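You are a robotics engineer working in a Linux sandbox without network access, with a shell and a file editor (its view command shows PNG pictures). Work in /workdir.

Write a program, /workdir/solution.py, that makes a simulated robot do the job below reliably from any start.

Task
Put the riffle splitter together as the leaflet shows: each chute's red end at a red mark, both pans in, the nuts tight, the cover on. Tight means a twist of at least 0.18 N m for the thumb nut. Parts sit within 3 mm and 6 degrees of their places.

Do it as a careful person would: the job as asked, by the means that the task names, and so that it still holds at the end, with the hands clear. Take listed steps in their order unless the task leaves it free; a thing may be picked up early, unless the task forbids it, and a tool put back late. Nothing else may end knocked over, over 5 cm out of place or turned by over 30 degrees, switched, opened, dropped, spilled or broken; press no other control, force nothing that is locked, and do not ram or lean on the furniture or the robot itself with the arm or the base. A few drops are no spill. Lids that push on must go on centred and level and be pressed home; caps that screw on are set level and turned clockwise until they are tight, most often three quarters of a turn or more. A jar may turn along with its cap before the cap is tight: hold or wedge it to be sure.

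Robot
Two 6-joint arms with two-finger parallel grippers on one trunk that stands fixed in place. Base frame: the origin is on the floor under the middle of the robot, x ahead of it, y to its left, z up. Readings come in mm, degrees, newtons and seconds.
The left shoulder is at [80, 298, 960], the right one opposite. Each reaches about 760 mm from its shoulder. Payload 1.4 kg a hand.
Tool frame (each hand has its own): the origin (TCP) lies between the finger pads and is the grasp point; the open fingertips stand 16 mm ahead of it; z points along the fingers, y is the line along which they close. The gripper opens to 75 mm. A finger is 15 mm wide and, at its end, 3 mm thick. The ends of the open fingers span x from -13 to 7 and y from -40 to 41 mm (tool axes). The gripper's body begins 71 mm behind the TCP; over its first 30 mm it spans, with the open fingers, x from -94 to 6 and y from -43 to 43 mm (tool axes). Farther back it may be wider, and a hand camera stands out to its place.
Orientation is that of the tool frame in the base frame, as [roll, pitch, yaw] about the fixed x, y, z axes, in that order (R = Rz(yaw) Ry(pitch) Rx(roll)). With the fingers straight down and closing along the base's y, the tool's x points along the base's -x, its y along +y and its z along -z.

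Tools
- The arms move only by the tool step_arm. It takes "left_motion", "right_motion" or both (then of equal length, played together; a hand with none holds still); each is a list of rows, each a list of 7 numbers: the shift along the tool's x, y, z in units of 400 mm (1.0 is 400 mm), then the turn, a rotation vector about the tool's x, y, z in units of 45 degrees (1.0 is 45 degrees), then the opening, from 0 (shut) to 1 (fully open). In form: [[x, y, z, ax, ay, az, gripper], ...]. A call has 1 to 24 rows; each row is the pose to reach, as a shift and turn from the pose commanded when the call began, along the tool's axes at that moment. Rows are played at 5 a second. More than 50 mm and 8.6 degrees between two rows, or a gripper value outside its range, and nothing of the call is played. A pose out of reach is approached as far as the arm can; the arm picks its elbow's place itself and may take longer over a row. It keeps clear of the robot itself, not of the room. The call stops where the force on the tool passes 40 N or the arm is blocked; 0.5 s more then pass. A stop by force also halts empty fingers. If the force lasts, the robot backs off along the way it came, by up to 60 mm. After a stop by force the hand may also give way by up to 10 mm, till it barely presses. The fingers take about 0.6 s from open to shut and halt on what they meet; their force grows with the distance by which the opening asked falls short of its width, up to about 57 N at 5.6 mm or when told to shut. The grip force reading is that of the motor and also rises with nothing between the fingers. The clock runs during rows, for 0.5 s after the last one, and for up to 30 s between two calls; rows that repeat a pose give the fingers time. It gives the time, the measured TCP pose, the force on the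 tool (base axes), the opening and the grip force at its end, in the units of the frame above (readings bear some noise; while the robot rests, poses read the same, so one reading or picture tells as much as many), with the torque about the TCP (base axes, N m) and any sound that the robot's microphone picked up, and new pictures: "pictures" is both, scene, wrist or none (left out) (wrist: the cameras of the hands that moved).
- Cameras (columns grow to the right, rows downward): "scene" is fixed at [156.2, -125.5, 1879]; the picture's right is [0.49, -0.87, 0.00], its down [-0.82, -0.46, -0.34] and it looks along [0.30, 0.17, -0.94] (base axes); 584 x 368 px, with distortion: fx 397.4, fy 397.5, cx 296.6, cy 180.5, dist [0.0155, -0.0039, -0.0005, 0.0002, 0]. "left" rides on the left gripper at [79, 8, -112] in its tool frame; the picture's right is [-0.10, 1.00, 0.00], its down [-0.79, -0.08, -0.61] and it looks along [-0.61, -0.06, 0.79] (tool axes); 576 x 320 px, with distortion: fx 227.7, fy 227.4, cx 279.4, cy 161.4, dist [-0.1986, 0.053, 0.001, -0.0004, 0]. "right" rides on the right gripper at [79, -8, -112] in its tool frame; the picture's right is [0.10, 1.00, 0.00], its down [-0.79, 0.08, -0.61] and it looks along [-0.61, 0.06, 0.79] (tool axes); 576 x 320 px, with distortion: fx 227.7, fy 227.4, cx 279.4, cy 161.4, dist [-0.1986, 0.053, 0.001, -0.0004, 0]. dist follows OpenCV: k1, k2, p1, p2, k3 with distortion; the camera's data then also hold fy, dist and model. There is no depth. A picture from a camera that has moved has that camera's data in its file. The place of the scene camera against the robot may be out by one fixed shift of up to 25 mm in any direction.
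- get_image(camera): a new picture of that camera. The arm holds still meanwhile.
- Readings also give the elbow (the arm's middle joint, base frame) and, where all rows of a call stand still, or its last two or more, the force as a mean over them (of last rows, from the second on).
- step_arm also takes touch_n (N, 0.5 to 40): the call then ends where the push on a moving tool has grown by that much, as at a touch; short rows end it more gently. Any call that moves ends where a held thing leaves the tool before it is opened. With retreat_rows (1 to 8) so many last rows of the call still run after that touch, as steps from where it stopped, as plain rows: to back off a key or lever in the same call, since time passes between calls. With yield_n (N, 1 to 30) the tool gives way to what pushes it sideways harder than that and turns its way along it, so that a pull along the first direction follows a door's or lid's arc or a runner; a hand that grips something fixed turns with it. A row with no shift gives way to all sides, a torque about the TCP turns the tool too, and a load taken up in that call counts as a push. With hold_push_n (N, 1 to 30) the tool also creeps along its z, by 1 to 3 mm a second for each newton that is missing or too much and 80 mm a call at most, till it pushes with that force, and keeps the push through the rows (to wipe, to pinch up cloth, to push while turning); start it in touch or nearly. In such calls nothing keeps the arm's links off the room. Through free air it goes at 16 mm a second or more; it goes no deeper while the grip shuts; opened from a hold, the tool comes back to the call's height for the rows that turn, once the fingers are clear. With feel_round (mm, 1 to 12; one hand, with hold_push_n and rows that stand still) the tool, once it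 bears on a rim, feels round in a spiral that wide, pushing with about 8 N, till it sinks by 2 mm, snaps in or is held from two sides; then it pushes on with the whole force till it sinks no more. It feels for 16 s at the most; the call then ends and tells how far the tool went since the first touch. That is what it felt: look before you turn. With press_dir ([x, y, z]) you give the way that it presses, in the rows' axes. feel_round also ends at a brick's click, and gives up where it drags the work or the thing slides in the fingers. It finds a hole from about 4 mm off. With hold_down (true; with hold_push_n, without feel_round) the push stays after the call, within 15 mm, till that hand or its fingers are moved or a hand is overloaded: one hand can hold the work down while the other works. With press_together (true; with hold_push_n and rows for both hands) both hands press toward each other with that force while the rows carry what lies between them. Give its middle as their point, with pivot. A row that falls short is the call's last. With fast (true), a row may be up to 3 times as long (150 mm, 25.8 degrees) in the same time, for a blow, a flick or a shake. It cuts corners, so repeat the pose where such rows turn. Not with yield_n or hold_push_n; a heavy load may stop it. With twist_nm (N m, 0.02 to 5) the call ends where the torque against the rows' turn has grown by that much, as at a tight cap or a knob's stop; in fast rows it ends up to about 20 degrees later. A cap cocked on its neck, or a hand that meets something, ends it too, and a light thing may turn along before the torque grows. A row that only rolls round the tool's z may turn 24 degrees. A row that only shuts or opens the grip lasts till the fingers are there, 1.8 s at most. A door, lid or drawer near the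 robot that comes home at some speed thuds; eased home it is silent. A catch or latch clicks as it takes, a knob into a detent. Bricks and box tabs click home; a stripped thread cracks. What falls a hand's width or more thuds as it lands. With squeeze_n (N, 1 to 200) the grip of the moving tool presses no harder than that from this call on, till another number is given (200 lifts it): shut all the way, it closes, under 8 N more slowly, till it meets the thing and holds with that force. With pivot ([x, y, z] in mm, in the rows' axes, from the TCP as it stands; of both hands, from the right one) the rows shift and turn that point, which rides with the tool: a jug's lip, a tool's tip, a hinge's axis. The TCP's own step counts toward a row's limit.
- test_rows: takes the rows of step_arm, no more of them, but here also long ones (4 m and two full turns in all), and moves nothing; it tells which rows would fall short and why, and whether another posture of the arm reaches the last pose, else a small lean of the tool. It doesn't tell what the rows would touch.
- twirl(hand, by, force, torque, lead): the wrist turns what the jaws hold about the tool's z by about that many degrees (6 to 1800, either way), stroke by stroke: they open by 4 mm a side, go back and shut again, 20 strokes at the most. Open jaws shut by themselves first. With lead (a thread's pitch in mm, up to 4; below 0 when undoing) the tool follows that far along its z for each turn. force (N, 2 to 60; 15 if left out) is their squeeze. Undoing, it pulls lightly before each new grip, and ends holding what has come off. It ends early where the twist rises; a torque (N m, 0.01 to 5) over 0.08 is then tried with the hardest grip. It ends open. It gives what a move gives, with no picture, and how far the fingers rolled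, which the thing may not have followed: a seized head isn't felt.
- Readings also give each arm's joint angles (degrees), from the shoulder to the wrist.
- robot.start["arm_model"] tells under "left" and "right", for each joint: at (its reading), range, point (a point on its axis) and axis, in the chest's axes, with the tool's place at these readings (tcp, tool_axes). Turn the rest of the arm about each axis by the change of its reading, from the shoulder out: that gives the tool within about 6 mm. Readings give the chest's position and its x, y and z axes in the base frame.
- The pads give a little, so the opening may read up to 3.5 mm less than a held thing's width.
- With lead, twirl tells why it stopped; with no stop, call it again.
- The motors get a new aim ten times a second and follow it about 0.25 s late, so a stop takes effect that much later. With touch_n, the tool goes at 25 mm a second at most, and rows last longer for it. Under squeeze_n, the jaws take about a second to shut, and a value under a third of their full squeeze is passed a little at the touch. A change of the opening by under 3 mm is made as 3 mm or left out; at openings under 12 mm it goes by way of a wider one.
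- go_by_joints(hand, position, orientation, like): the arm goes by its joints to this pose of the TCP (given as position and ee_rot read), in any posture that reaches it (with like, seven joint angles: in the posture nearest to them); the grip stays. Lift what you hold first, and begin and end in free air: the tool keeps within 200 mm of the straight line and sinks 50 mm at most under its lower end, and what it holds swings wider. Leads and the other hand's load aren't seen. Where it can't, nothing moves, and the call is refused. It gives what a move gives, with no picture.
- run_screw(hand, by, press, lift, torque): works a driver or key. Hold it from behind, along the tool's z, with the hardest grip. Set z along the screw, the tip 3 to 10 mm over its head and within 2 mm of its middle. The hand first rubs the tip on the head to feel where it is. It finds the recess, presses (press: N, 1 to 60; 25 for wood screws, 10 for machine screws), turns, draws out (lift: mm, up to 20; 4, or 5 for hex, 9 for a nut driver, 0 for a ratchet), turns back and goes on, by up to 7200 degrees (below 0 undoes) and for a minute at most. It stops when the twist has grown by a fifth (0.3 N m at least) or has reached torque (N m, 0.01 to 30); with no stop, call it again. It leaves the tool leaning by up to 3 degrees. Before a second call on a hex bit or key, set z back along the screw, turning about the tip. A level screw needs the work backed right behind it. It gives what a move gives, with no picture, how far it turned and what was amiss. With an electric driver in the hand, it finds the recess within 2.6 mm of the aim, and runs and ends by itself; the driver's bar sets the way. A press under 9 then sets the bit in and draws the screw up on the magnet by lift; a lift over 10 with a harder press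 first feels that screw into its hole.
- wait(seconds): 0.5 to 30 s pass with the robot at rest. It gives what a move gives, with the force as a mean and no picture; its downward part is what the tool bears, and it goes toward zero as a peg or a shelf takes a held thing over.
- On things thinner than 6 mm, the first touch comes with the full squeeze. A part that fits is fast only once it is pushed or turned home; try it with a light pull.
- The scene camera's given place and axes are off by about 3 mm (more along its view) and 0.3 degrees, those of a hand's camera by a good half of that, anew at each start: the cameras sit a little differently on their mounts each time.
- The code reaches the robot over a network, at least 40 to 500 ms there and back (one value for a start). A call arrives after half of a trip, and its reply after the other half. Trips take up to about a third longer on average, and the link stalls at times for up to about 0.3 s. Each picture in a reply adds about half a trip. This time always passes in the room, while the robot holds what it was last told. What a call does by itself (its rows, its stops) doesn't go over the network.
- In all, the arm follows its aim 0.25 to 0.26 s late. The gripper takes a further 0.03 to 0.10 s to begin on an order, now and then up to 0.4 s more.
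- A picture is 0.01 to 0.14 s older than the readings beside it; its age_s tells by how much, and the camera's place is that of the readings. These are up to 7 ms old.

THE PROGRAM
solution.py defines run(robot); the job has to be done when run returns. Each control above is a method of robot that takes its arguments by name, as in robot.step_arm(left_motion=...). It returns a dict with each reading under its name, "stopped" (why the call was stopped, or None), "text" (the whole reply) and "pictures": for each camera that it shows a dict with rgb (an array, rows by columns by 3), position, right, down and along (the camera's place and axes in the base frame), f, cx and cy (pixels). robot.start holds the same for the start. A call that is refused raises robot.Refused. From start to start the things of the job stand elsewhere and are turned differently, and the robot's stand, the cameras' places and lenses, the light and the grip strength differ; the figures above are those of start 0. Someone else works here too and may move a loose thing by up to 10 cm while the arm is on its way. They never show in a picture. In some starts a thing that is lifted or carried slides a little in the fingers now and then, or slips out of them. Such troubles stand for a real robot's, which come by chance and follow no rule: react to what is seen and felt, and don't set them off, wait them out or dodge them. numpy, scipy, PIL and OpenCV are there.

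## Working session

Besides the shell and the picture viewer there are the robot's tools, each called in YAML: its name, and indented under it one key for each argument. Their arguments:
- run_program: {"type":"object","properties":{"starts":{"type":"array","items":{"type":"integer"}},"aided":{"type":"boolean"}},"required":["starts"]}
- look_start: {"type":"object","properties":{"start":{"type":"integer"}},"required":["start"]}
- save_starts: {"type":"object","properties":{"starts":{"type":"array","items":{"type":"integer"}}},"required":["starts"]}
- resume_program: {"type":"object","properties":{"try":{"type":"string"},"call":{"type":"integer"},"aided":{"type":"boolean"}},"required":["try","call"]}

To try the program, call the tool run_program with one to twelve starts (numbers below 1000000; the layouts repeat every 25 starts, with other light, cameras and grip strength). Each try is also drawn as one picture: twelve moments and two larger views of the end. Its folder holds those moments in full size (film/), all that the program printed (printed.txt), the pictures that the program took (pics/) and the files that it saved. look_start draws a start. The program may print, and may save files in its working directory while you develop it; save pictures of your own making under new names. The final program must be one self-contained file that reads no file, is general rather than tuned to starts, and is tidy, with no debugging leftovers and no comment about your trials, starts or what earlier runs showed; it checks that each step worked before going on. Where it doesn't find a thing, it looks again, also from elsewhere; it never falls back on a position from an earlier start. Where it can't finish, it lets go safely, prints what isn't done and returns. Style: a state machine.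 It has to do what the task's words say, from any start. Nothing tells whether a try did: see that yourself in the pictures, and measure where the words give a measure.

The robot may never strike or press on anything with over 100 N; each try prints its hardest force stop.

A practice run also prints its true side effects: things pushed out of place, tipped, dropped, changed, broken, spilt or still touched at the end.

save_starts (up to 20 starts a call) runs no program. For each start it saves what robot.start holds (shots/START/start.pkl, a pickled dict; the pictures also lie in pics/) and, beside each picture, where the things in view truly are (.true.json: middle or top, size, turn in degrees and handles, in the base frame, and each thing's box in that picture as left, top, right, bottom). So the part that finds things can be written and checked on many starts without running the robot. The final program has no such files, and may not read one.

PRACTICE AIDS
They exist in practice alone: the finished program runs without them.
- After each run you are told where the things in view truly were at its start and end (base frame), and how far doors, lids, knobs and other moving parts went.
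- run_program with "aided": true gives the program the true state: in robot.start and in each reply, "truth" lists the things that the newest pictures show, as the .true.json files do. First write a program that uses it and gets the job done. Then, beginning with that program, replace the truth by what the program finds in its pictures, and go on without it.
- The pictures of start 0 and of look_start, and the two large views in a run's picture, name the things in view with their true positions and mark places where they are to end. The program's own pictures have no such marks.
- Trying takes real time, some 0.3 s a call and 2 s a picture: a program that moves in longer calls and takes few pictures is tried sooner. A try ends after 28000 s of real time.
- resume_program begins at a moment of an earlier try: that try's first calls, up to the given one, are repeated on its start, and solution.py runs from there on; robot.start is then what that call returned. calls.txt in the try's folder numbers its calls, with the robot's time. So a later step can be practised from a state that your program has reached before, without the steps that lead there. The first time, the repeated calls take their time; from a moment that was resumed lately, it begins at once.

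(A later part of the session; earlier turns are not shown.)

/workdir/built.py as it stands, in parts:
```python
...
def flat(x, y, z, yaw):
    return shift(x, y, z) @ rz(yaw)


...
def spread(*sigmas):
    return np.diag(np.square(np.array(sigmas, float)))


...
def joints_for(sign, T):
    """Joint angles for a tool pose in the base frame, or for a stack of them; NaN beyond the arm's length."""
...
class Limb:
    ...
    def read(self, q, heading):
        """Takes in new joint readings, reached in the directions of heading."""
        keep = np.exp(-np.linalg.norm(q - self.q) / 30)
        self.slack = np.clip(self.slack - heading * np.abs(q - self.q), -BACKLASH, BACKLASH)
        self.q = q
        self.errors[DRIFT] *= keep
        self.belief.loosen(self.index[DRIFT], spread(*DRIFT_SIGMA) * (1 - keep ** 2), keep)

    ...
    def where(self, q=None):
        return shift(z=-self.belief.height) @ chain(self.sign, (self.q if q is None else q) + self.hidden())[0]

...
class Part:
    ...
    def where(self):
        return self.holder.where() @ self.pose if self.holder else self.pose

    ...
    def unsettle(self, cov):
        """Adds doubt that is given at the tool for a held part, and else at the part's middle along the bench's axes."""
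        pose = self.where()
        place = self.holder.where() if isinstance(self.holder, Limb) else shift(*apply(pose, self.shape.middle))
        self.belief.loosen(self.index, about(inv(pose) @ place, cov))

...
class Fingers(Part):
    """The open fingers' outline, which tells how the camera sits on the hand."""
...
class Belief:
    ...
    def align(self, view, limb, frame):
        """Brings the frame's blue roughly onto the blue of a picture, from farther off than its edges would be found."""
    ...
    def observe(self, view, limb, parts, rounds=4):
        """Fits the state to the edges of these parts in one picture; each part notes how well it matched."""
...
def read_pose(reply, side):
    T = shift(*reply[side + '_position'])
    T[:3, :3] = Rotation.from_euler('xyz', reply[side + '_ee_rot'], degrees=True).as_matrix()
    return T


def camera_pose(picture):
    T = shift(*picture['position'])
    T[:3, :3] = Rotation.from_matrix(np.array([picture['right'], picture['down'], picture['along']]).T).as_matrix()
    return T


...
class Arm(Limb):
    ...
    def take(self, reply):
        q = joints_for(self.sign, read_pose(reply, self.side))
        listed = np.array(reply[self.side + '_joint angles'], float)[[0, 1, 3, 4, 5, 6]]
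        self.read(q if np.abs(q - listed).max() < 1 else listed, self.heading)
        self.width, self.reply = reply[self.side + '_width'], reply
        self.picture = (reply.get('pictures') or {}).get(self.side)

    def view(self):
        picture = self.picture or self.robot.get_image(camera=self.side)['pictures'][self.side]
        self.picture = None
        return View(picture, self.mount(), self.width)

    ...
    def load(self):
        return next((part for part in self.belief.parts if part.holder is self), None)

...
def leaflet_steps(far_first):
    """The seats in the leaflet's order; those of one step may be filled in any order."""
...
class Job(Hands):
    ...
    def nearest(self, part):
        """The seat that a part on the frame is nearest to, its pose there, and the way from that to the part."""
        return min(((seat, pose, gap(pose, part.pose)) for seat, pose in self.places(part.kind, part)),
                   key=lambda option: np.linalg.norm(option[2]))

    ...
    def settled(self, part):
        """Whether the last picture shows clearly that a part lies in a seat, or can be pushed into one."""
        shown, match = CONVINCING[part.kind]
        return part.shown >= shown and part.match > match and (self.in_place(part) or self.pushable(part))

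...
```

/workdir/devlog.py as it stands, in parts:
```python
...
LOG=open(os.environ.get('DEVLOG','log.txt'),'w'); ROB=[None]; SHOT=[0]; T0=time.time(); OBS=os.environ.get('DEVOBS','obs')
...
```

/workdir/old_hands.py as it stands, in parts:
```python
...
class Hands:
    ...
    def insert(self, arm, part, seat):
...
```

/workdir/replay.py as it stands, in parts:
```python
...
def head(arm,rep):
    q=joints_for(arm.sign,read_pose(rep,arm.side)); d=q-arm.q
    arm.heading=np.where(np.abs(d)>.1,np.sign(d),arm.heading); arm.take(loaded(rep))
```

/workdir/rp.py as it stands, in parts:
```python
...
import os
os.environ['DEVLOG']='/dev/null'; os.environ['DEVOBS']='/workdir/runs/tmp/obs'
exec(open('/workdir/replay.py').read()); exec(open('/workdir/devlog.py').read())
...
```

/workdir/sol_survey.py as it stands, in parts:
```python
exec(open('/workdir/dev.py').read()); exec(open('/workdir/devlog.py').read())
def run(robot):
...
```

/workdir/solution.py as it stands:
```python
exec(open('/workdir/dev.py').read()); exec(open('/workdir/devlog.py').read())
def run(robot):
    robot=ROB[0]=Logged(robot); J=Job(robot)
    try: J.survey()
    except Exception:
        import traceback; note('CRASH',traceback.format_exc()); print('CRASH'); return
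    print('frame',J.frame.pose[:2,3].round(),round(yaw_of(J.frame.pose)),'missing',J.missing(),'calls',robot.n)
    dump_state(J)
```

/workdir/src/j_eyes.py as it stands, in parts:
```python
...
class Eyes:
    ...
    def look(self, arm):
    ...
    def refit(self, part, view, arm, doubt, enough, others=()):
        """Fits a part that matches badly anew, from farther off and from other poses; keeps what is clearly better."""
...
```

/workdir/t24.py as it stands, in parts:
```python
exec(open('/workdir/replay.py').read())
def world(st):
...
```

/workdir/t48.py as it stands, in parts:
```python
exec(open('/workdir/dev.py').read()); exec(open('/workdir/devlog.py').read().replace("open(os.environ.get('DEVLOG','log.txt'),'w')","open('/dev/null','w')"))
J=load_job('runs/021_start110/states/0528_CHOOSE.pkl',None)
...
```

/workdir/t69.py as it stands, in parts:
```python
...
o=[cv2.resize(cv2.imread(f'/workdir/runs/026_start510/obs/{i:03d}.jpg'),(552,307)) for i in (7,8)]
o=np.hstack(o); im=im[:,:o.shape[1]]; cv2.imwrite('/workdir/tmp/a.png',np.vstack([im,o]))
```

run_program:
  starts: [708,20,501,27,804,809,812,818]

```text
start 708: the program ran to its end; ended at 58 s after 16 calls; force stops 0; side effects: none; picture: runs/030_start708/film.png
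truly, at the start (base frame, mm): splitter frame middle [508.0, -20.0, 805.0], turned -90.0 degrees; chute middle [405.0, 190.0, 765.0], turned 94.0 degrees; chute middle [395.0, 230.0, 765.0], turned 94.0 degrees; chute middle [335.0, 259.0, 765.0], turned -179.0 degrees; chute middle [398.0, 301.0, 765.0], turned -73.0 degrees; chute middle [367.0, 354.0, 765.0], turned -83.0 degrees; chute middle [537.0, 176.0, 765.0], turned -112.0 degrees; chute middle [490.0, 235.0, 765.0], turned 61.0 degrees; chute middle [491.0, 283.0, 765.0], turned -92.0 degrees; chute middle [464.0, 362.0, 765.0], turned -80.0 degrees; chute middle [476.0, 423.0, 765.0], turned -51.0 degrees; catch pan middle [570.0, 322.0, 761.0], turned -92.0 degrees; catch pan middle [661.0, 336.0, 761.0], turned -98.0 degrees; hopper middle [387.0, -421.0, 763.0], turned 87.0 degrees; dust cover middle [526.0, -334.0, 756.0], turned -100.0 degrees; thumb nut middle [696.0, -334.0, 748.0], turned 78.0 degrees
truly, at the end (base frame, mm): splitter frame middle [508.0, -20.0, 805.0], turned -90.0 degrees; chute middle [405.0, 190.0, 765.0], turned 94.0 degrees; chute middle [395.0, 230.0, 765.0], turned 94.0 degrees; chute middle [335.0, 259.0, 765.0], turned -179.0 degrees; chute middle [398.0, 301.0, 765.0], turned -73.0 degrees; chute middle [367.0, 354.0, 765.0], turned -83.0 degrees; chute middle [537.0, 176.0, 765.0], turned -112.0 degrees; chute middle [490.0, 235.0, 765.0], turned 61.0 degrees; chute middle [491.0, 283.0, 765.0], turned -92.0 degrees; chute middle [464.0, 362.0, 765.0], turned -80.0 degrees; chute middle [476.0, 423.0, 765.0], turned -51.0 degrees; catch pan middle [570.0, 322.0, 761.0], turned -92.0 degrees; catch pan middle [661.0, 336.0, 761.0], turned -98.0 degrees; hopper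 middle [387.0, -421.0, 763.0], turned 87.0 degrees; dust cover middle [526.0, -334.0, 756.0], turned -100.0 degrees; thumb nut middle [595.0, -200.0, 748.0], turned -14.0 degrees
frame [510. -13.] 1 missing [] calls 16

start 20: the program ran to its end; ended at 67 s after 16 calls; force stops 0; side effects: none; picture: runs/030_start20/film.png
truly, at the start (base frame, mm): splitter frame middle [485.0, -56.0, 805.0], turned 90.0 degrees; chute middle [379.0, 141.0, 765.0], turned -76.0 degrees; chute middle [408.0, 195.0, 765.0], turned 78.0 degrees; chute middle [411.0, 239.0, 765.0], turned 88.0 degrees; chute middle [370.0, 308.0, 765.0], turned -50.0 degrees; chute middle [365.0, 379.0, 765.0], turned -21.0 degrees; chute middle [473.0, 127.0, 765.0], turned -112.0 degrees; chute middle [478.0, 183.0, 765.0], turned 90.0 degrees; chute middle [478.0, 231.0, 765.0], turned -90.0 degrees; chute middle [445.0, 295.0, 765.0], turned -104.0 degrees; chute middle [445.0, 344.0, 765.0], turned 83.0 degrees; catch pan middle [559.0, 227.0, 761.0], turned -84.0 degrees; catch pan middle [682.0, 255.0, 761.0], turned -99.0 degrees; hopper middle [392.0, -435.0, 763.0], turned -93.0 degrees; dust cover middle [517.0, -328.0, 756.0], turned -89.0 degrees; thumb nut middle [683.0, -328.0, 748.0], turned -94.0 degrees
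truly, at the end (base frame, mm): splitter frame middle [485.0, -56.0, 805.0], turned 90.0 degrees; chute middle [379.0, 141.0, 765.0], turned -76.0 degrees; chute middle [408.0, 195.0, 765.0], turned 78.0 degrees; chute middle [411.0, 239.0, 765.0], turned 88.0 degrees; chute middle [370.0, 308.0, 765.0], turned -50.0 degrees; chute middle [365.0, 379.0, 765.0], turned -21.0 degrees; chute middle [473.0, 127.0, 765.0], turned -112.0 degrees; chute middle [478.0, 183.0, 765.0], turned 90.0 degrees; chute middle [478.0, 231.0, 765.0], turned -90.0 degrees; chute middle [445.0, 295.0, 765.0], turned -104.0 degrees; chute middle [445.0, 344.0, 765.0], turned 83.0 degrees; catch pan middle [559.0, 227.0, 761.0], turned -84.0 degrees; catch pan middle [682.0, 255.0, 761.0], turned -99.0 degrees; hopper middle [392.0, -435.0, 763.0], turned -93.0 degrees; dust cover middle [517.0, -328.0, 756.0], turned -89.0 degrees; thumb nut middle [683.0, -328.0, 748.0], turned -94.0 degrees
frame [498. -47.] 1 missing [] calls 16

start 501: the program ran to its end; ended at 59 s after 16 calls; force stops 0; side effects: none; picture: runs/030_start501/film.png
truly, at the start (base frame, mm): splitter frame middle [500.0, -49.0, 805.0], turned 102.0 degrees; chute middle [387.0, 136.0, 765.0], turned -88.0 degrees; chute middle [381.0, 182.0, 765.0], turned 69.0 degrees; chute middle [397.0, 235.0, 765.0], turned 89.0 degrees; chute middle [371.0, 282.0, 765.0], turned -103.0 degrees; chute middle [407.0, 358.0, 765.0], turned -84.0 degrees; chute middle [520.0, 139.0, 765.0], turned -83.0 degrees; chute middle [601.0, 137.0, 765.0], turned 91.0 degrees; chute middle [472.0, 245.0, 765.0], turned -87.0 degrees; chute middle [482.0, 286.0, 765.0], turned -85.0 degrees; chute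 middle [512.0, 355.0, 765.0], turned 178.0 degrees; catch pan middle [580.0, 260.0, 761.0], turned -80.0 degrees; catch pan middle [689.0, 309.0, 761.0], turned 84.0 degrees; hopper middle [392.0, -404.0, 763.0], turned -90.0 degrees; dust cover middle [519.0, -450.0, 756.0], turned -82.0 degrees; thumb nut middle [573.0, -268.0, 748.0], turned -137.0 degrees
truly, at the end (base frame, mm): splitter frame middle [500.0, -49.0, 805.0], turned 102.0 degrees; chute middle [387.0, 136.0, 765.0], turned -88.0 degrees; chute middle [381.0, 182.0, 765.0], turned 69.0 degrees; chute middle [397.0, 235.0, 765.0], turned 89.0 degrees; chute middle [371.0, 282.0, 765.0], turned -103.0 degrees; chute middle [407.0, 358.0, 765.0], turned -84.0 degrees; chute middle [520.0, 139.0, 765.0], turned -83.0 degrees; chute middle [601.0, 137.0, 765.0], turned 91.0 degrees; chute middle [472.0, 245.0, 765.0], turned -87.0 degrees; chute middle [482.0, 286.0, 765.0], turned -85.0 degrees; chute middle [512.0, 355.0, 765.0], turned 178.0 degrees; catch pan middle [580.0, 260.0, 761.0], turned -80.0 degrees; catch pan middle [689.0, 309.0, 761.0], turned 84.0 degrees; hopper middle [392.0, -404.0, 763.0], turned -90.0 degrees; dust cover middle [519.0, -450.0, 756.0], turned -82.0 degrees; thumb nut middle [573.0, -268.0, 748.0], turned -137.0 degrees
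frame [507. -69.] 9 missing [] calls 16

start 27: the program ran to its end; ended at 61 s after 17 calls; force stops 0; side effects: none; picture: runs/030_start27/film.png
truly, at the start (base frame, mm): splitter frame middle [494.0, -77.0, 805.0], turned -81.0 degrees; chute middle [400.0, 132.0, 765.0], turned -88.0 degrees; chute middle [386.0, 167.0, 765.0], turned 93.0 degrees; chute middle [384.0, 257.0, 765.0], turned 49.0 degrees; chute middle [347.0, 341.0, 765.0], turned -130.0 degrees; chute middle [422.0, 417.0, 765.0], turned 127.0 degrees; chute middle [470.0, 135.0, 765.0], turned -101.0 degrees; chute middle [405.0, 207.0, 765.0], turned 80.0 degrees; chute middle [456.0, 288.0, 765.0], turned -68.0 degrees; chute middle [416.0, 345.0, 765.0], turned -75.0 degrees; chute middle [493.0, 366.0, 765.0], turned 4.0 degrees; catch pan middle [559.0, 249.0, 761.0], turned -90.0 degrees; catch pan middle [701.0, 272.0, 761.0], turned 106.0 degrees; hopper middle [403.0, -433.0, 763.0], turned -96.0 degrees; dust cover middle [554.0, -412.0, 756.0], turned -89.0 degrees; thumb nut middle [657.0, -338.0, 748.0], turned -28.0 degrees
truly, at the end (base frame, mm): splitter frame middle [494.0, -77.0, 805.0], turned -81.0 degrees; chute middle [400.0, 132.0, 765.0], turned -88.0 degrees; chute middle [386.0, 167.0, 765.0], turned 93.0 degrees; chute middle [384.0, 257.0, 765.0], turned 49.0 degrees; chute middle [347.0, 341.0, 765.0], turned -130.0 degrees; chute middle [422.0, 417.0, 765.0], turned 127.0 degrees; chute middle [470.0, 135.0, 765.0], turned -101.0 degrees; chute middle [405.0, 207.0, 765.0], turned 80.0 degrees; chute middle [456.0, 288.0, 765.0], turned -68.0 degrees; chute middle [416.0, 345.0, 765.0], turned -75.0 degrees; chute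 middle [493.0, 366.0, 765.0], turned 4.0 degrees; catch pan middle [559.0, 249.0, 761.0], turned -90.0 degrees; catch pan middle [701.0, 272.0, 761.0], turned 106.0 degrees; hopper middle [403.0, -433.0, 763.0], turned -96.0 degrees; dust cover middle [554.0, -412.0, 756.0], turned -89.0 degrees; thumb nut middle [657.0, -338.0, 748.0], turned -28.0 degrees
frame [491. -70.] 10 missing [] calls 17

start 804: the program ran to its end; ended at 58 s after 16 calls; force stops 0; side effects: none; picture: runs/030_start804/film.png
truly, at the start (base frame, mm): splitter frame middle [561.0, -16.0, 805.0], turned -92.0 degrees; chute middle [414.0, 136.0, 765.0], turned -163.0 degrees; chute middle [435.0, 227.0, 765.0], turned 80.0 degrees; chute middle [449.0, 319.0, 765.0], turned 80.0 degrees; chute middle [392.0, 296.0, 765.0], turned -168.0 degrees; chute middle [419.0, 471.0, 765.0], turned -164.0 degrees; chute middle [514.0, 176.0, 765.0], turned 22.0 degrees; chute middle [535.0, 245.0, 765.0], turned 87.0 degrees; chute middle [528.0, 281.0, 765.0], turned -90.0 degrees; chute middle [527.0, 344.0, 765.0], turned -86.0 degrees; chute middle [536.0, 414.0, 765.0], turned 149.0 degrees; catch pan middle [621.0, 284.0, 761.0], turned -80.0 degrees; catch pan middle [732.0, 314.0, 761.0], turned -97.0 degrees; hopper middle [470.0, -356.0, 763.0], turned -85.0 degrees; dust cover middle [593.0, -320.0, 756.0], turned -90.0 degrees; thumb nut middle [673.0, -209.0, 748.0], turned 166.0 degrees
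truly, at the end (base frame, mm): splitter frame middle [561.0, -16.0, 805.0], turned -92.0 degrees; chute middle [414.0, 136.0, 765.0], turned -163.0 degrees; chute middle [435.0, 227.0, 765.0], turned 80.0 degrees; chute middle [449.0, 319.0, 765.0], turned 80.0 degrees; chute middle [392.0, 296.0, 765.0], turned -168.0 degrees; chute middle [419.0, 471.0, 765.0], turned -164.0 degrees; chute middle [514.0, 176.0, 765.0], turned 22.0 degrees; chute middle [535.0, 245.0, 765.0], turned 87.0 degrees; chute middle [528.0, 281.0, 765.0], turned -90.0 degrees; chute middle [527.0, 344.0, 765.0], turned -86.0 degrees; chute middle [536.0, 414.0, 765.0], turned 149.0 degrees; catch pan middle [621.0, 284.0, 761.0], turned -80.0 degrees; catch pan middle [732.0, 314.0, 761.0], turned -97.0 degrees; hopper middle [470.0, -356.0, 763.0], turned -85.0 degrees; dust cover middle [593.0, -320.0, 756.0], turned -90.0 degrees; thumb nut middle [673.0, -209.0, 748.0], turned 166.0 degrees
frame [566. -22.] -4 missing [] calls 16

start 809: the program ran to its end; ended at 60 s after 17 calls; force stops 0; side effects: none; picture: runs/030_start809/film.png
truly, at the start (base frame, mm): splitter frame middle [498.0, -104.0, 805.0], turned -82.0 degrees; chute middle [387.0, 118.0, 765.0], turned -103.0 degrees; chute middle [363.0, 196.0, 765.0], turned 82.0 degrees; chute middle [383.0, 241.0, 765.0], turned 112.0 degrees; chute middle [394.0, 321.0, 765.0], turned -86.0 degrees; chute middle [389.0, 399.0, 765.0], turned 155.0 degrees; chute middle [505.0, 128.0, 765.0], turned -107.0 degrees; chute middle [470.0, 169.0, 765.0], turned 92.0 degrees; chute middle [474.0, 240.0, 765.0], turned -75.0 degrees; chute middle [478.0, 299.0, 765.0], turned 44.0 degrees;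 chute middle [475.0, 387.0, 765.0], turned 74.0 degrees; catch pan middle [555.0, 268.0, 761.0], turned -89.0 degrees; catch pan middle [693.0, 277.0, 761.0], turned 106.0 degrees; hopper middle [405.0, -456.0, 763.0], turned 98.0 degrees; dust cover middle [550.0, -396.0, 756.0], turned -91.0 degrees; thumb nut middle [675.0, -354.0, 748.0], turned 94.0 degrees
truly, at the end (base frame, mm): splitter frame middle [498.0, -104.0, 805.0], turned -82.0 degrees; chute middle [387.0, 118.0, 765.0], turned -103.0 degrees; chute middle [363.0, 196.0, 765.0], turned 82.0 degrees; chute middle [383.0, 241.0, 765.0], turned 112.0 degrees; chute middle [394.0, 321.0, 765.0], turned -86.0 degrees; chute middle [389.0, 399.0, 765.0], turned 155.0 degrees; chute middle [505.0, 128.0, 765.0], turned -107.0 degrees; chute middle [470.0, 169.0, 765.0], turned 92.0 degrees; chute middle [474.0, 240.0, 765.0], turned -75.0 degrees; chute middle [478.0, 299.0, 765.0], turned 44.0 degrees; chute middle [475.0, 387.0, 765.0], turned 74.0 degrees; catch pan middle [555.0, 268.0, 761.0], turned -89.0 degrees; catch pan middle [693.0, 277.0, 761.0], turned 106.0 degrees; hopper middle [405.0, -456.0, 763.0], turned 98.0 degrees; dust cover middle [550.0, -396.0, 756.0], turned -91.0 degrees; thumb nut middle [675.0, -354.0, 748.0], turned 94.0 degrees
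truly, parts that move: brown sample box lid flap turns from 90 (shut) to 0 (open) degrees: 0 at the start, 0 to 0 on the way, 0 at the end
frame [498. -92.] 9 missing [] calls 17

start 812: the program ran to its end; ended at 70 s after 16 calls; force stops 0; side effects: none; picture: runs/030_start812/film.png
truly, at the start (base frame, mm): splitter frame middle [499.0, -46.0, 805.0], turned -81.0 degrees; chute middle [400.0, 133.0, 765.0], turned -92.0 degrees; chute middle [403.0, 212.0, 765.0], turned 105.0 degrees; chute middle [338.0, 178.0, 765.0], turned -175.0 degrees; chute middle [376.0, 284.0, 765.0], turned -80.0 degrees; chute middle [394.0, 346.0, 765.0], turned 75.0 degrees; chute middle [482.0, 142.0, 765.0], turned -96.0 degrees; chute middle [496.0, 184.0, 765.0], turned 96.0 degrees; chute middle [494.0, 218.0, 765.0], turned -92.0 degrees; chute middle [498.0, 303.0, 765.0], turned -155.0 degrees; chute middle [460.0, 377.0, 765.0], turned -43.0 degrees; catch pan middle [578.0, 255.0, 761.0], turned -85.0 degrees; catch pan middle [715.0, 249.0, 761.0], turned -73.0 degrees; hopper middle [401.0, -436.0, 763.0], turned -92.0 degrees; dust cover middle [544.0, -501.0, 756.0], turned 86.0 degrees; thumb nut middle [639.0, -429.0, 748.0], turned -82.0 degrees
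truly, at the end (base frame, mm): splitter frame middle [499.0, -46.0, 805.0], turned -81.0 degrees; chute middle [400.0, 133.0, 765.0], turned -92.0 degrees; chute middle [403.0, 212.0, 765.0], turned 105.0 degrees; chute middle [338.0, 178.0, 765.0], turned -175.0 degrees; chute middle [376.0, 284.0, 765.0], turned -80.0 degrees; chute middle [394.0, 346.0, 765.0], turned 75.0 degrees; chute middle [482.0, 142.0, 765.0], turned -96.0 degrees; chute middle [496.0, 184.0, 765.0], turned 96.0 degrees; chute middle [494.0, 218.0, 765.0], turned -92.0 degrees; chute middle [498.0, 303.0, 765.0], turned -155.0 degrees; chute middle [460.0, 377.0, 765.0], turned -43.0 degrees; catch pan middle [578.0, 255.0, 761.0], turned -85.0 degrees; catch pan middle [715.0, 249.0, 761.0], turned -73.0 degrees; hopper middle [401.0, -436.0, 763.0], turned -92.0 degrees; dust cover middle [544.0, -501.0, 756.0], turned 86.0 degrees; thumb nut middle [554.0, -235.0, 748.0], turned 88.0 degrees
frame [499. -48.] 8 missing [] calls 16

start 818: the program ran to its end; ended at 60 s after 16 calls; force stops 0; side effects: none; picture: runs/030_start818/film.png
truly, at the start (base frame, mm): splitter frame middle [477.0, -39.0, 805.0], turned -90.0 degrees; chute middle [312.0, 197.0, 765.0], turned -82.0 degrees; chute middle [391.0, 218.0, 765.0], turned 66.0 degrees; chute middle [325.0, 283.0, 765.0], turned -75.0 degrees; chute middle [313.0, 332.0, 765.0], turned 116.0 degrees; chute middle [348.0, 377.0, 765.0], turned -98.0 degrees; chute middle [465.0, 138.0, 765.0], turned -99.0 degrees; chute middle [453.0, 208.0, 765.0], turned 14.0 degrees; chute middle [388.0, 280.0, 765.0], turned 27.0 degrees; chute middle [421.0, 341.0, 765.0], turned -95.0 degrees; chute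 middle [391.0, 431.0, 765.0], turned 71.0 degrees; catch pan middle [518.0, 290.0, 761.0], turned -90.0 degrees; catch pan middle [648.0, 315.0, 761.0], turned 65.0 degrees; hopper middle [364.0, -380.0, 763.0], turned -92.0 degrees; dust cover middle [504.0, -322.0, 756.0], turned -88.0 degrees; thumb nut middle [638.0, -273.0, 748.0], turned -60.0 degrees
truly, at the end (base frame, mm): splitter frame middle [477.0, -39.0, 805.0], turned -90.0 degrees; chute middle [312.0, 197.0, 765.0], turned -82.0 degrees; chute middle [391.0, 218.0, 765.0], turned 66.0 degrees; chute middle [325.0, 283.0, 765.0], turned -75.0 degrees; chute middle [313.0, 332.0, 765.0], turned 116.0 degrees; chute middle [348.0, 377.0, 765.0], turned -98.0 degrees; chute middle [465.0, 138.0, 765.0], turned -99.0 degrees; chute middle [453.0, 208.0, 765.0], turned 14.0 degrees; chute middle [388.0, 280.0, 765.0], turned 27.0 degrees; chute middle [421.0, 341.0, 765.0], turned -95.0 degrees; chute middle [391.0, 431.0, 765.0], turned 71.0 degrees; catch pan middle [518.0, 290.0, 761.0], turned -90.0 degrees; catch pan middle [648.0, 315.0, 761.0], turned 65.0 degrees; hopper middle [364.0, -380.0, 763.0], turned -92.0 degrees; dust cover middle [504.0, -322.0, 756.0], turned -88.0 degrees; thumb nut middle [638.0, -273.0, 748.0], turned -60.0 degrees
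frame [473. -44.] 0 missing [] calls 16
```

```bash
cd /workdir && for d in runs/030_*; do echo $d $(grep -h "spot" $d/log.txt | cut -c1-110) $(grep -h " fix " $d/log.txt | sed 's/.*fr:[0-9]*\///' | tr '\n' ' '); done; cp -r src src_v9; python build.py built_v9.py; cp built_v9.py solution.py; cat t78.py | head -50
```

```text
runs/030_start20 [2 6s 8r] spot left 1.0247835 [484. -52.] 3.0 [368.89 85.72 244.01] 0.81 0.86 0.84 0.87 0.97 0.86
runs/030_start27 [2 6s 9r] spot left 0.8369603 [504. -94.] 9.0 [368.19 85.12 242.41] 0.87 0.85 0.82 0.72 0.77 0.83
runs/030_start501 [2 6s 13r] spot left 1.0473977 [476. -28.] 9.0 [364.78 88.11 242.11] 0.73 0.75 0.77 0.82 0.81 0.84
runs/030_start708 [2 4s 8r] spot left 0.78765047 [506. -42.] 3.0 [369.94 82.66 244.03] 0.83 0.90 0.81 0.82 0.91 0.84
runs/030_start804 [2 4s 8r] spot left 0.895163 [548. -12.] -3.0 [368.73 85.65 241.53] 0.72 0.87 0.80 0.88 0.87 0.81
runs/030_start809 [2 6s 11r] spot left 0.8619111 [ 520. -116.] 12.0 [370.13 86.16 242.43] 0.89 0.85 0.82 0.81 0.89 0.89
runs/030_start812 [2 10s 11r] spot left 0.9942249 [500. -56.] 9.0 [367.89 84.92 243.31] 0.84 0.78 0.81 0.74 0.80 0.79
runs/030_start818 [2 6s 10r] spot left 0.9535309 [488. -46.] 3.0 [368.03 86.35 243.03] 0.81 0.81 0.78 0.78 0.92 0.81
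undefined []
unused []
unused attrs set()
2620 lines; longest 145
__name__='x'
exec(open('/workdir/t24.py').read())
def note(*a): pass
ORDER='pan chute hopper nut cover'.split()
def setup(st,seed,kind):
    rng=np.random.default_rng(seed*100+st+ORDER.index(kind)*100000); E=world(st); STEPS=leaflet_steps(True)
    for step in STEPS:
        if ORDER.index(step[0].kind)<ORDER.index(kind):
            for seat in step:
                p=next((p for p in E.parts(seat.kind) if not p.seat),None)
                if p: p.put(E.frame,E.frame.where()@seat.poses[0],RESTING); p.seat=seat
    parts=E.parts(kind); p=parts[rng.integers(len(parts))]; old=p.pose
    for _ in range(200):
        a=rng.uniform(0,2*np.pi); d=rng.uniform(50,100); T=shift(d*np.cos(a),d*np.sin(a))@old@rz(rng.uniform(-15,15))
        oth=[(o.shape,shift(z=30)@o.where()) for o in E.belief.parts if o is not p]+E.belief.walls
        corners=apply(T,corners_of(*zip(p.shape.low,p.shape.high)))
        if clearance([(p.shape,shift(z=30)@T)],oth,20)>=12 and clearance([(p.shape,shift(z=14)@T)],E.belief.walls,20)>=12 and E.bench.inside(corners).min()>12: p.pose=T; break
    return E,STEPS,p,old
def mc(st,seed,kind):
    E,STEPS,p,old=setup(st,seed,kind); out=[]; t0=time.time(); new=p.pose
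    for step in [s for s in STEPS if s[0].kind==kind]:
        seats=list(step); n=0; miss=0
        while seats and any(p.seat is None for p in E.parts(seats[0].kind)):
            n+=1; P=Planner(E.arms,E.frame,E.bench,Counter(),max(4-1.5*miss,0)); m=P.next_move(seats,STEPS[1] if step is STEPS[0] else [])
            if m is None and miss<3: miss+=1; out.append('miss'); continue
            if m is None or n>2*len(step)+7: out.append('FAIL'); break
            if m.cost>9 or not m.seat: out.append('%s%s%s:%.0f'%(m.part.kind[0] if m.part.kind!='cover' else 'k',m.arm.side[0].upper(),'' if m.seat else '>',m.cost))
            m.part.seat=None
            if m.seat:
                m.part.put(E.frame,E.frame.where()@m.goal,RESTING); m.part.seat=m.seat; seats=[s for s in seats if s is not m.seat]
            else: m.part.put(None,m.goal,RESTING)
        if 'FAIL' in out: break
    L=apply(inv(E.belief.walls[1][1]),new[:3,3])[:2].round()
    print(kind,st,seed,'%.0fs'%(time.time()-t0),old[:2,3].round(),new[:2,3].round(),round(yaw_of(new)),'leaf',L,'edge',round(E.bench.inside(new[:3,3])),' '.join(out),flush=True)
if len(sys.argv)>1:
  for seed in sys.argv[1:]:
    for kind in os.environ.get('K','nut pan hopper cover').split():
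        for st in range(25): mc(st,int(seed),kind)
```

```bash
cd /workdir && grep -v "step_arm$\|get_image$" runs/029_start721/calls.txt | head; ls runs/029_start721/film | tr '\n' ' '; ls runs/029_start721/pics | wc -l; cat runs/029_start721/printed.txt
```

```text
00_0s.png 01_51s.png 02_111s.png 03_184s.png 04_288s.png 05_454s.png 06_740s.png 07_917s.png 08_1132s.png 09_1402s.png 10_1728s.png 11_2048s.png 382
The splitter is assembled.
```

View /workdir/runs/029_start721/film.png

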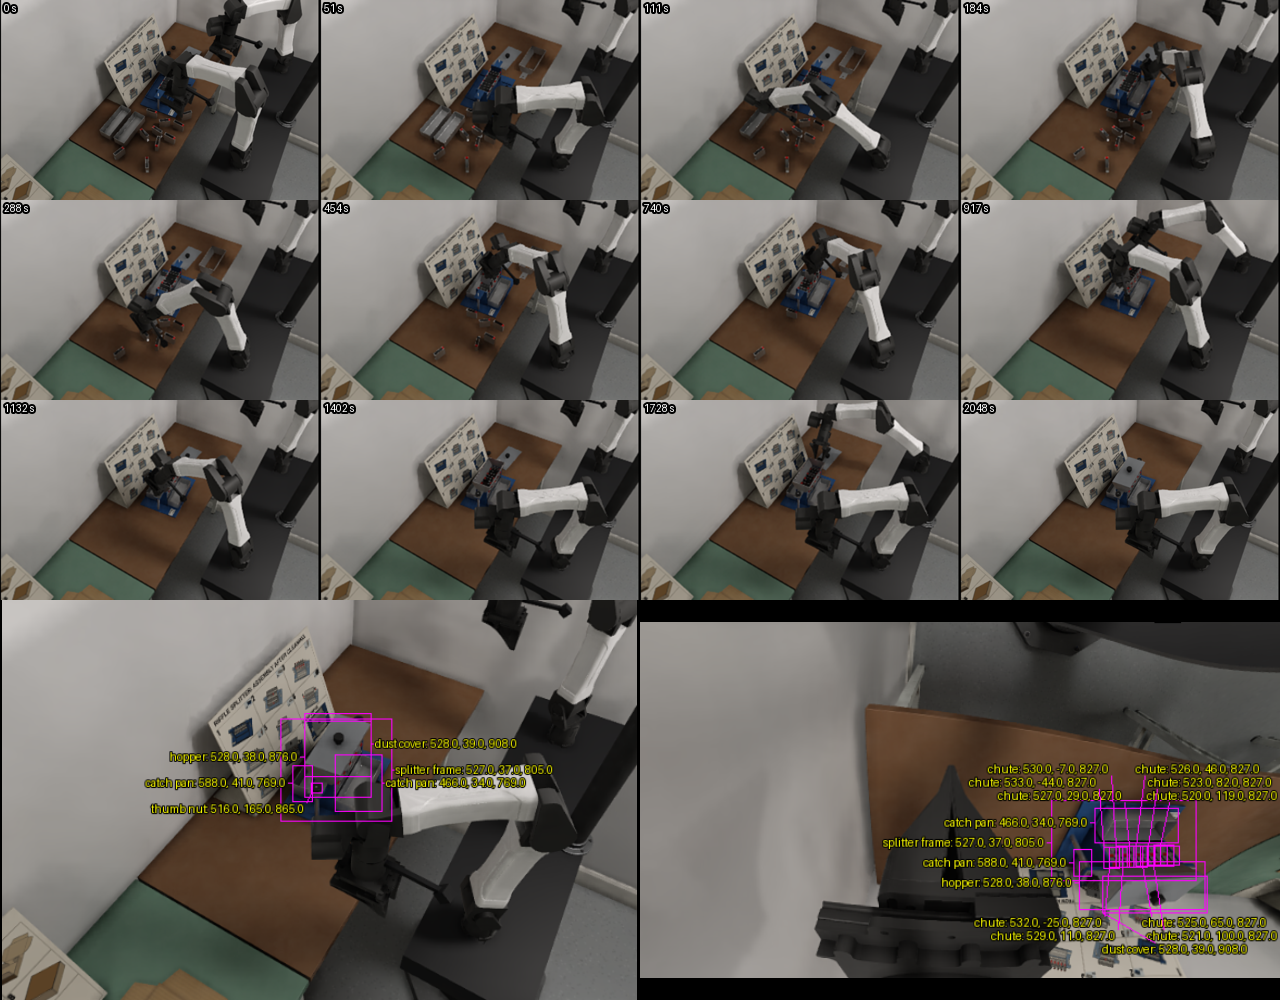

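```bash
cd /workdir && cat > path.py <<'EOF'
import json,glob,sys,os,numpy as np
from scipy.spatial.transform import Rotation
out=[]
for f in sorted(glob.glob(f'/workdir/runs/{sys.argv[1]}/pics/*.json'),key=lambda p:int(os.path.basename(p).split('_')[0])):
    n,c=os.path.basename(f)[:-5].split('_')
    if c=='scene': continue
    d=json.load(open(f)); s=1 if c=='left' else -1
    M=np.eye(4); M[:3,3]=79,8*s,-112; M[:3,:3]=Rotation.from_matrix(np.array([[-0.10*s,1,0],[-.79,-.08*s,-.61],[-.61,-.06*s,.79]]).T).as_matrix()
    C=np.eye(4); C[:3,3]=d['position']; C[:3,:3]=np.array([d['right'],d['down'],d['along']]).T
    p=(C@np.linalg.inv(M))[:3,3]
    if int(sys.argv[2])<=int(n)<=int(sys.argv[3]): out.append(f'{int(n)}{c[0]}:{p[0]:.0f},{p[1]:.0f},{p[2]-740:.0f}')
print(' '.join(out))
EOF
python path.py 029_start721 0 999
```

```text
0l:333,254,239 0r:265,-69,281 3l:396,154,230 5l:437,170,198 6l:398,39,178 10r:410,-51,239 11r:442,-84,207 13r:394,49,186 14r:410,-203,169 16r:624,-285,145 18r:489,-357,166 21l:389,273,168 22l:599,360,126 24l:434,410,162 25l:578,423,54 28l:582,421,30 32l:580,424,62 34l:594,199,89 35l:589,204,79 38l:592,206,61 40l:585,205,50 42l:586,206,86 44l:589,232,70 48l:593,184,36 50l:595,153,35 51l:594,144,33 53l:594,143,33 54l:595,140,34 55l:596,139,35 58l:598,153,74 59l:596,177,124 61l:639,258,55 64l:645,256,27 67l:644,255,61 69l:461,-45,86 70l:473,-50,85 72l:471,-45,66 73l:472,-43,47 76l:473,-43,81 77l:368,150,88 80l:371,151,51 82l:371,151,86 83l:513,122,177 93l:519,123,157 95l:399,455,87 97l:398,454,50 100l:397,453,85 101l:512,89,170 110l:521,90,158 112l:498,92,179 113l:498,88,180 114l:503,125,173 115l:478,337,75 118l:487,339,46 122l:485,338,79 123l:518,54,169 134l:524,56,159 135l:439,295,79 137l:441,296,44 140l:442,296,80 141l:514,88,169 144l:517,88,170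 148l:515,88,168 151l:516,90,168 155l:515,88,165 158l:515,87,168 162l:515,88,167 165l:512,89,170 170l:517,86,170 173l:515,88,166 176l:515,89,168 180l:515,90,167 184l:514,87,167 188l:515,87,169 191l:519,14,176 202l:532,18,157 206r:510,81,151 210r:511,84,124 212r:513,84,160 213r:516,-28,194 222r:523,-23,176 225l:414,343,87 227l:415,344,52 229l:415,344,88 232l:511,92,172 243l:521,89,154 245l:441,236,87 247l:439,235,50 249l:439,235,86 250l:514,105,177 259l:521,107,156 260l:368,223,81 262l:372,221,45 265l:370,221,81 266l:516,70,173 275l:525,71,166 276l:368,298,78 278l:373,298,46 281l:371,298,79 282l:517,34,173 292l:527,37,153 293l:540,462,88 295l:535,463,48 297l:537,463,84 298l:519,3,170 306l:525,2,153 315l:528,0,164 316l:503,217,73 319l:505,218,36 321l:509,216,75 322l:513,-34,159 331l:521,-37,160 333l:431,164,204 335r:408,-375,74 337r:416,-381,44 341r:412,-381,75 342r:528,-55,196 343l:487,200,223 344r:529,-57,185 349r:529,-54,165 350l:488,199,223 354l:489,199,224 357r:530,-51,192 358l:489,198,224 360r:667,-282,55 362r:674,-284,27 364r:678,-284,68 365r:432,-162,62 371r:439,-158,62 374l:447,-143,45 376l:440,-151,13 378l:441,-151,50 379l:514,170,183 380l:516,171,149 386l:515,172,136 388l:516,172,172 389l:512,170,156 400l:516,170,138 408l:516,170,137 418l:515,171,135 425l:515,170,135 433l:516,170,134 439l:515,169,132 448l:516,170,134 456l:516,170,133 464l:515,169,133 474l:515,172,168 477r:677,-231,60 479r:680,-225,31 482r:676,-224,61 483r:534,-88,183 484r:537,-88,167 490r:538,-87,150 492r:539,-87,186 493r:543,-91,173 506r:544,-90,152 515r:543,-90,151 525r:544,-89,150 533r:543,-89,149 540r:543,-89,148 547r:543,-89,148 555r:542,-90,147 562r:542,-90,146 569r:541,-89,145 571r:542,-88,145 574r:536,-90,174 575r:541,-91,168 579r:542,-91,143 582r:543,-91,144 584r:542,-91,144 586r:542,-91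,144 588r:542,-90,143 590r:543,-91,143 592r:542,-90,144 594r:543,-90,143 596r:543,-90,145 600r:540,-92,141 607r:535,-93,177 608r:551,-248,72 609r:476,-285,74 611r:475,-286,41 613r:476,-285,76 614r:519,43,229 616r:526,40,221 623r:524,40,202 624r:524,35,217 632r:525,40,198 634r:523,39,232 635r:442,-89,208
```

```bash
cd /workdir && cat > pm.py <<'EOF'
import cv2,numpy as np,sys,glob
# pm.py RUN "110,112" cols scale [crop x0,x1,y0,y1]
o=[]
for n in eval('['+sys.argv[2]+']'):
    im=cv2.imread([f for f in glob.glob(f'/workdir/runs/{sys.argv[1]}/pics/{n:03d}_*.png') if 'scene' not in f][0])[::-1,::-1].copy()
    if len(sys.argv)>5: x0,x1,y0,y1=eval(sys.argv[5]); im=im[y0:y1,x0:x1].copy()
    sc=float(sys.argv[4]); im=cv2.resize(im,None,fx=sc,fy=sc,interpolation=cv2.INTER_CUBIC); cv2.putText(im,str(n),(5,25),0,.8,(0,255,255),2); o.append(im)
cols=int(sys.argv[3])
while len(o)%cols: o.append(np.zeros_like(o[0]))
cv2.imwrite('/workdir/tmp/a.png',np.vstack([np.hstack(o[i:i+cols]) for i in range(0,len(o),cols)]))
EOF
python pm.py 029_start721 "101,110,112,113,114,134,206,210,212" 3 1.8 170,420,130,320
```

```text
(no output)
```

View /workdir/tmp/a.png

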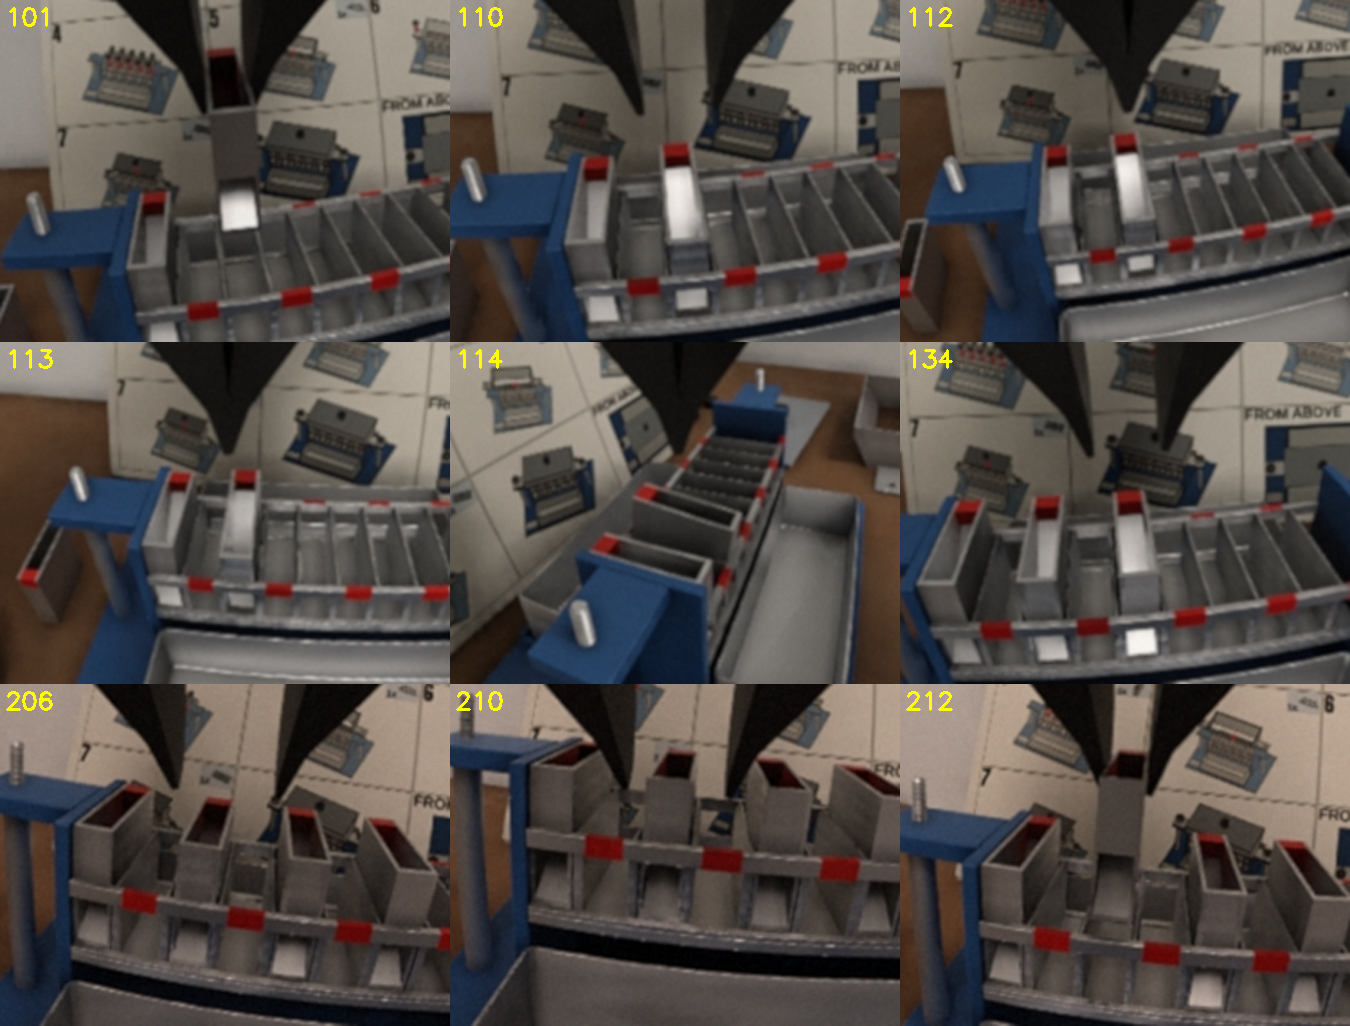

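```bash
cd /workdir && cat > pr.py <<'EOF'
# replay from picture files alone (runs of the self-contained build)
import os,sys,json
os.environ['DEVLOG']='/dev/null'; os.environ['DEVOBS']='/workdir/runs/tmp/obs'
exec(open('/workdir/replay.py').read()); exec(open('/workdir/devlog.py').read()); LOG=sys.stdout
START=pickle.load(open('/workdir/shots/0/start.pkl','rb'))
MOUNTS={s:inv(read_pose(START,s))@camera_pose(START['pictures'][s]) for s in ('left','right')}
def reply(run,n,width):
    f=[f for f in glob.glob(f'/workdir/runs/{run}/pics/{n:03d}_*.json') if 'scene' not in f] if not isinstance(n,str) else [f'/workdir/runs/{run}/pics/000_{n}.json']
    f=f[0]; side=os.path.basename(f)[:-5].split('_')[1]; d=json.load(open(f)); d['rgb']=np.array(Image.open(f[:-4]+'png').convert('RGB'))
    T=camera_pose(d)@inv(MOUNTS[side]); q=joints_for(1 if side=='left' else -1,T)
    return side,{side+'_position':T[:3,3],side+'_ee_rot':Rotation.from_matrix(T[:3,:3]).as_euler('xyz',degrees=True),side+'_joint angles':np.insert(q,2,0),side+'_width':width,'pictures':{side:d}}
def begin(run,frame,views):
    class R: Refused=KeyError
    R.start={'pictures':{}}
    for s in ('left','right'):
        r=reply(run,s,75)[1]; R.start['pictures'].update(r.pop('pictures')); R.start.update(r)
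    J=Job(R); J.run_name=run
    for arm in J.arms: J.belief.observe(arm.view(),arm,[Fingers(arm,75)])
    J.frame=J.belief.add('frame',flat(frame[0],frame[1],0,frame[2]),SPOTTED)
    for n in views:
        arm=feed(J,n,0); view=arm.view(); J.belief.align(view,arm,J.frame); J.belief.observe(view,arm,J.belief.parts,8)
    J.steps=leaflet_steps(True)
    return J
def feed(J,n,width):
    side,r=reply(J.run_name,n,width); arm=J.arms[side=='right']; head(arm,r); return arm
EOF
cat > t81.py <<'EOF'
exec(open('/workdir/pr.py').read())
J=begin('029_start721',(527,38,5),(3,5,6,10,11,13))
def add(i):
    p=J.belief.add('chute',SAME,spread(1,1,3,2,2,1)); p.put(J.frame,J.frame.where()@flat(0,SLOT_PITCH*(4.5-i),SLOT_FLOOR,0),spread(1,1,3,2,2,1)); return p
J.look(feed(J,83,14.5)); a=add(0); J.look(feed(J,93,23.5)); print(a.shown,a.match,J.nearest(a)[2].round(1)); a.seat=J.nearest(a)[0]
J.look(feed(J,101,14.5)); b=add(2)
J.look(feed(J,110,23.5)); print(110,b.shown,b.match,J.nearest(b)[2].round(1))
for n in (112,113,114):
    arm=feed(J,n,0); b.unsettle(spread(1,1,2,1,1,1)); J.refit(b,J.look(arm),arm,spread(3,3,9,5,7,3),.43); print(n,b.shown,b.match,J.nearest(b)[2].round(1),J.settled(b))
for n,w in ((123,14.5),(134,23.5)):
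    J.look(feed(J,n,w)); print(n,b.shown,b.match,J.nearest(b)[2].round(1),J.settled(b))
EOF
python t81.py 2>&1 | cut -c1-150
```

```text
 pic 1 <module> fr:227/0.69
 pic 2 <module> fr:232/0.71 ch:28/0.43
28 0.42857142857142855 [ 0.   0.2  0.1 -0.5  0.1  0.1]
 pic 3 <module> fr:239/0.68 ch:35/0.66
 pic 4 <module> fr:237/0.65 ch:41/0.56 ch:32/0.50
110 32 0.5 [ 0.2  0.2  3.7 -0.7 -0.1  0.1]
 pic 5 <module> fr:210/0.69 ch:35/0.37 ch:30/0.43
   seat chute 3 [ 0.2  0.1  3.6 -0.7 -0.1  0.1] 30 0.43 3.7
112 30 0.43333333333333335 [ 0.2  0.1  3.6 -0.7 -0.1  0.1] False
 pic 6 <module> fr:228/0.65 ch:35/0.54 ch:29/0.45
   seat chute 3 [ 0.1  0.4  3.9 -0.8 -1.3  0.3] 29 0.45 4.6
113 29 0.4482758620689655 [ 0.1  0.4  3.9 -0.8 -1.3  0.3] False
 pic 7 <module> fr:226/0.63 ch:26/1.00 ch:30/0.90
   seat chute 3 [ 1.1  0.6  4.4 -1.  -5.  -1.5] 30 0.9 6.8
114 30 0.9 [ 1.1  0.6  4.4 -1.  -5.  -1.5] False
 pic 8 <module> fr:218/0.69 ch:34/0.76 ch:33/0.64
   seat chute 3 [ 2.2  0.1  4.1 -1.1 -6.2 -0. ] 33 0.64 7.1
123 33 0.6363636363636364 [ 2.2  0.1  4.1 -1.1 -6.2 -0. ] False
 pic 9 <module> fr:251/0.58 ch:37/0.73 ch:37/0.00
134 37 0.0 [ 2.2  0.1  4.1 -1.1 -6.2  0. ] False
```

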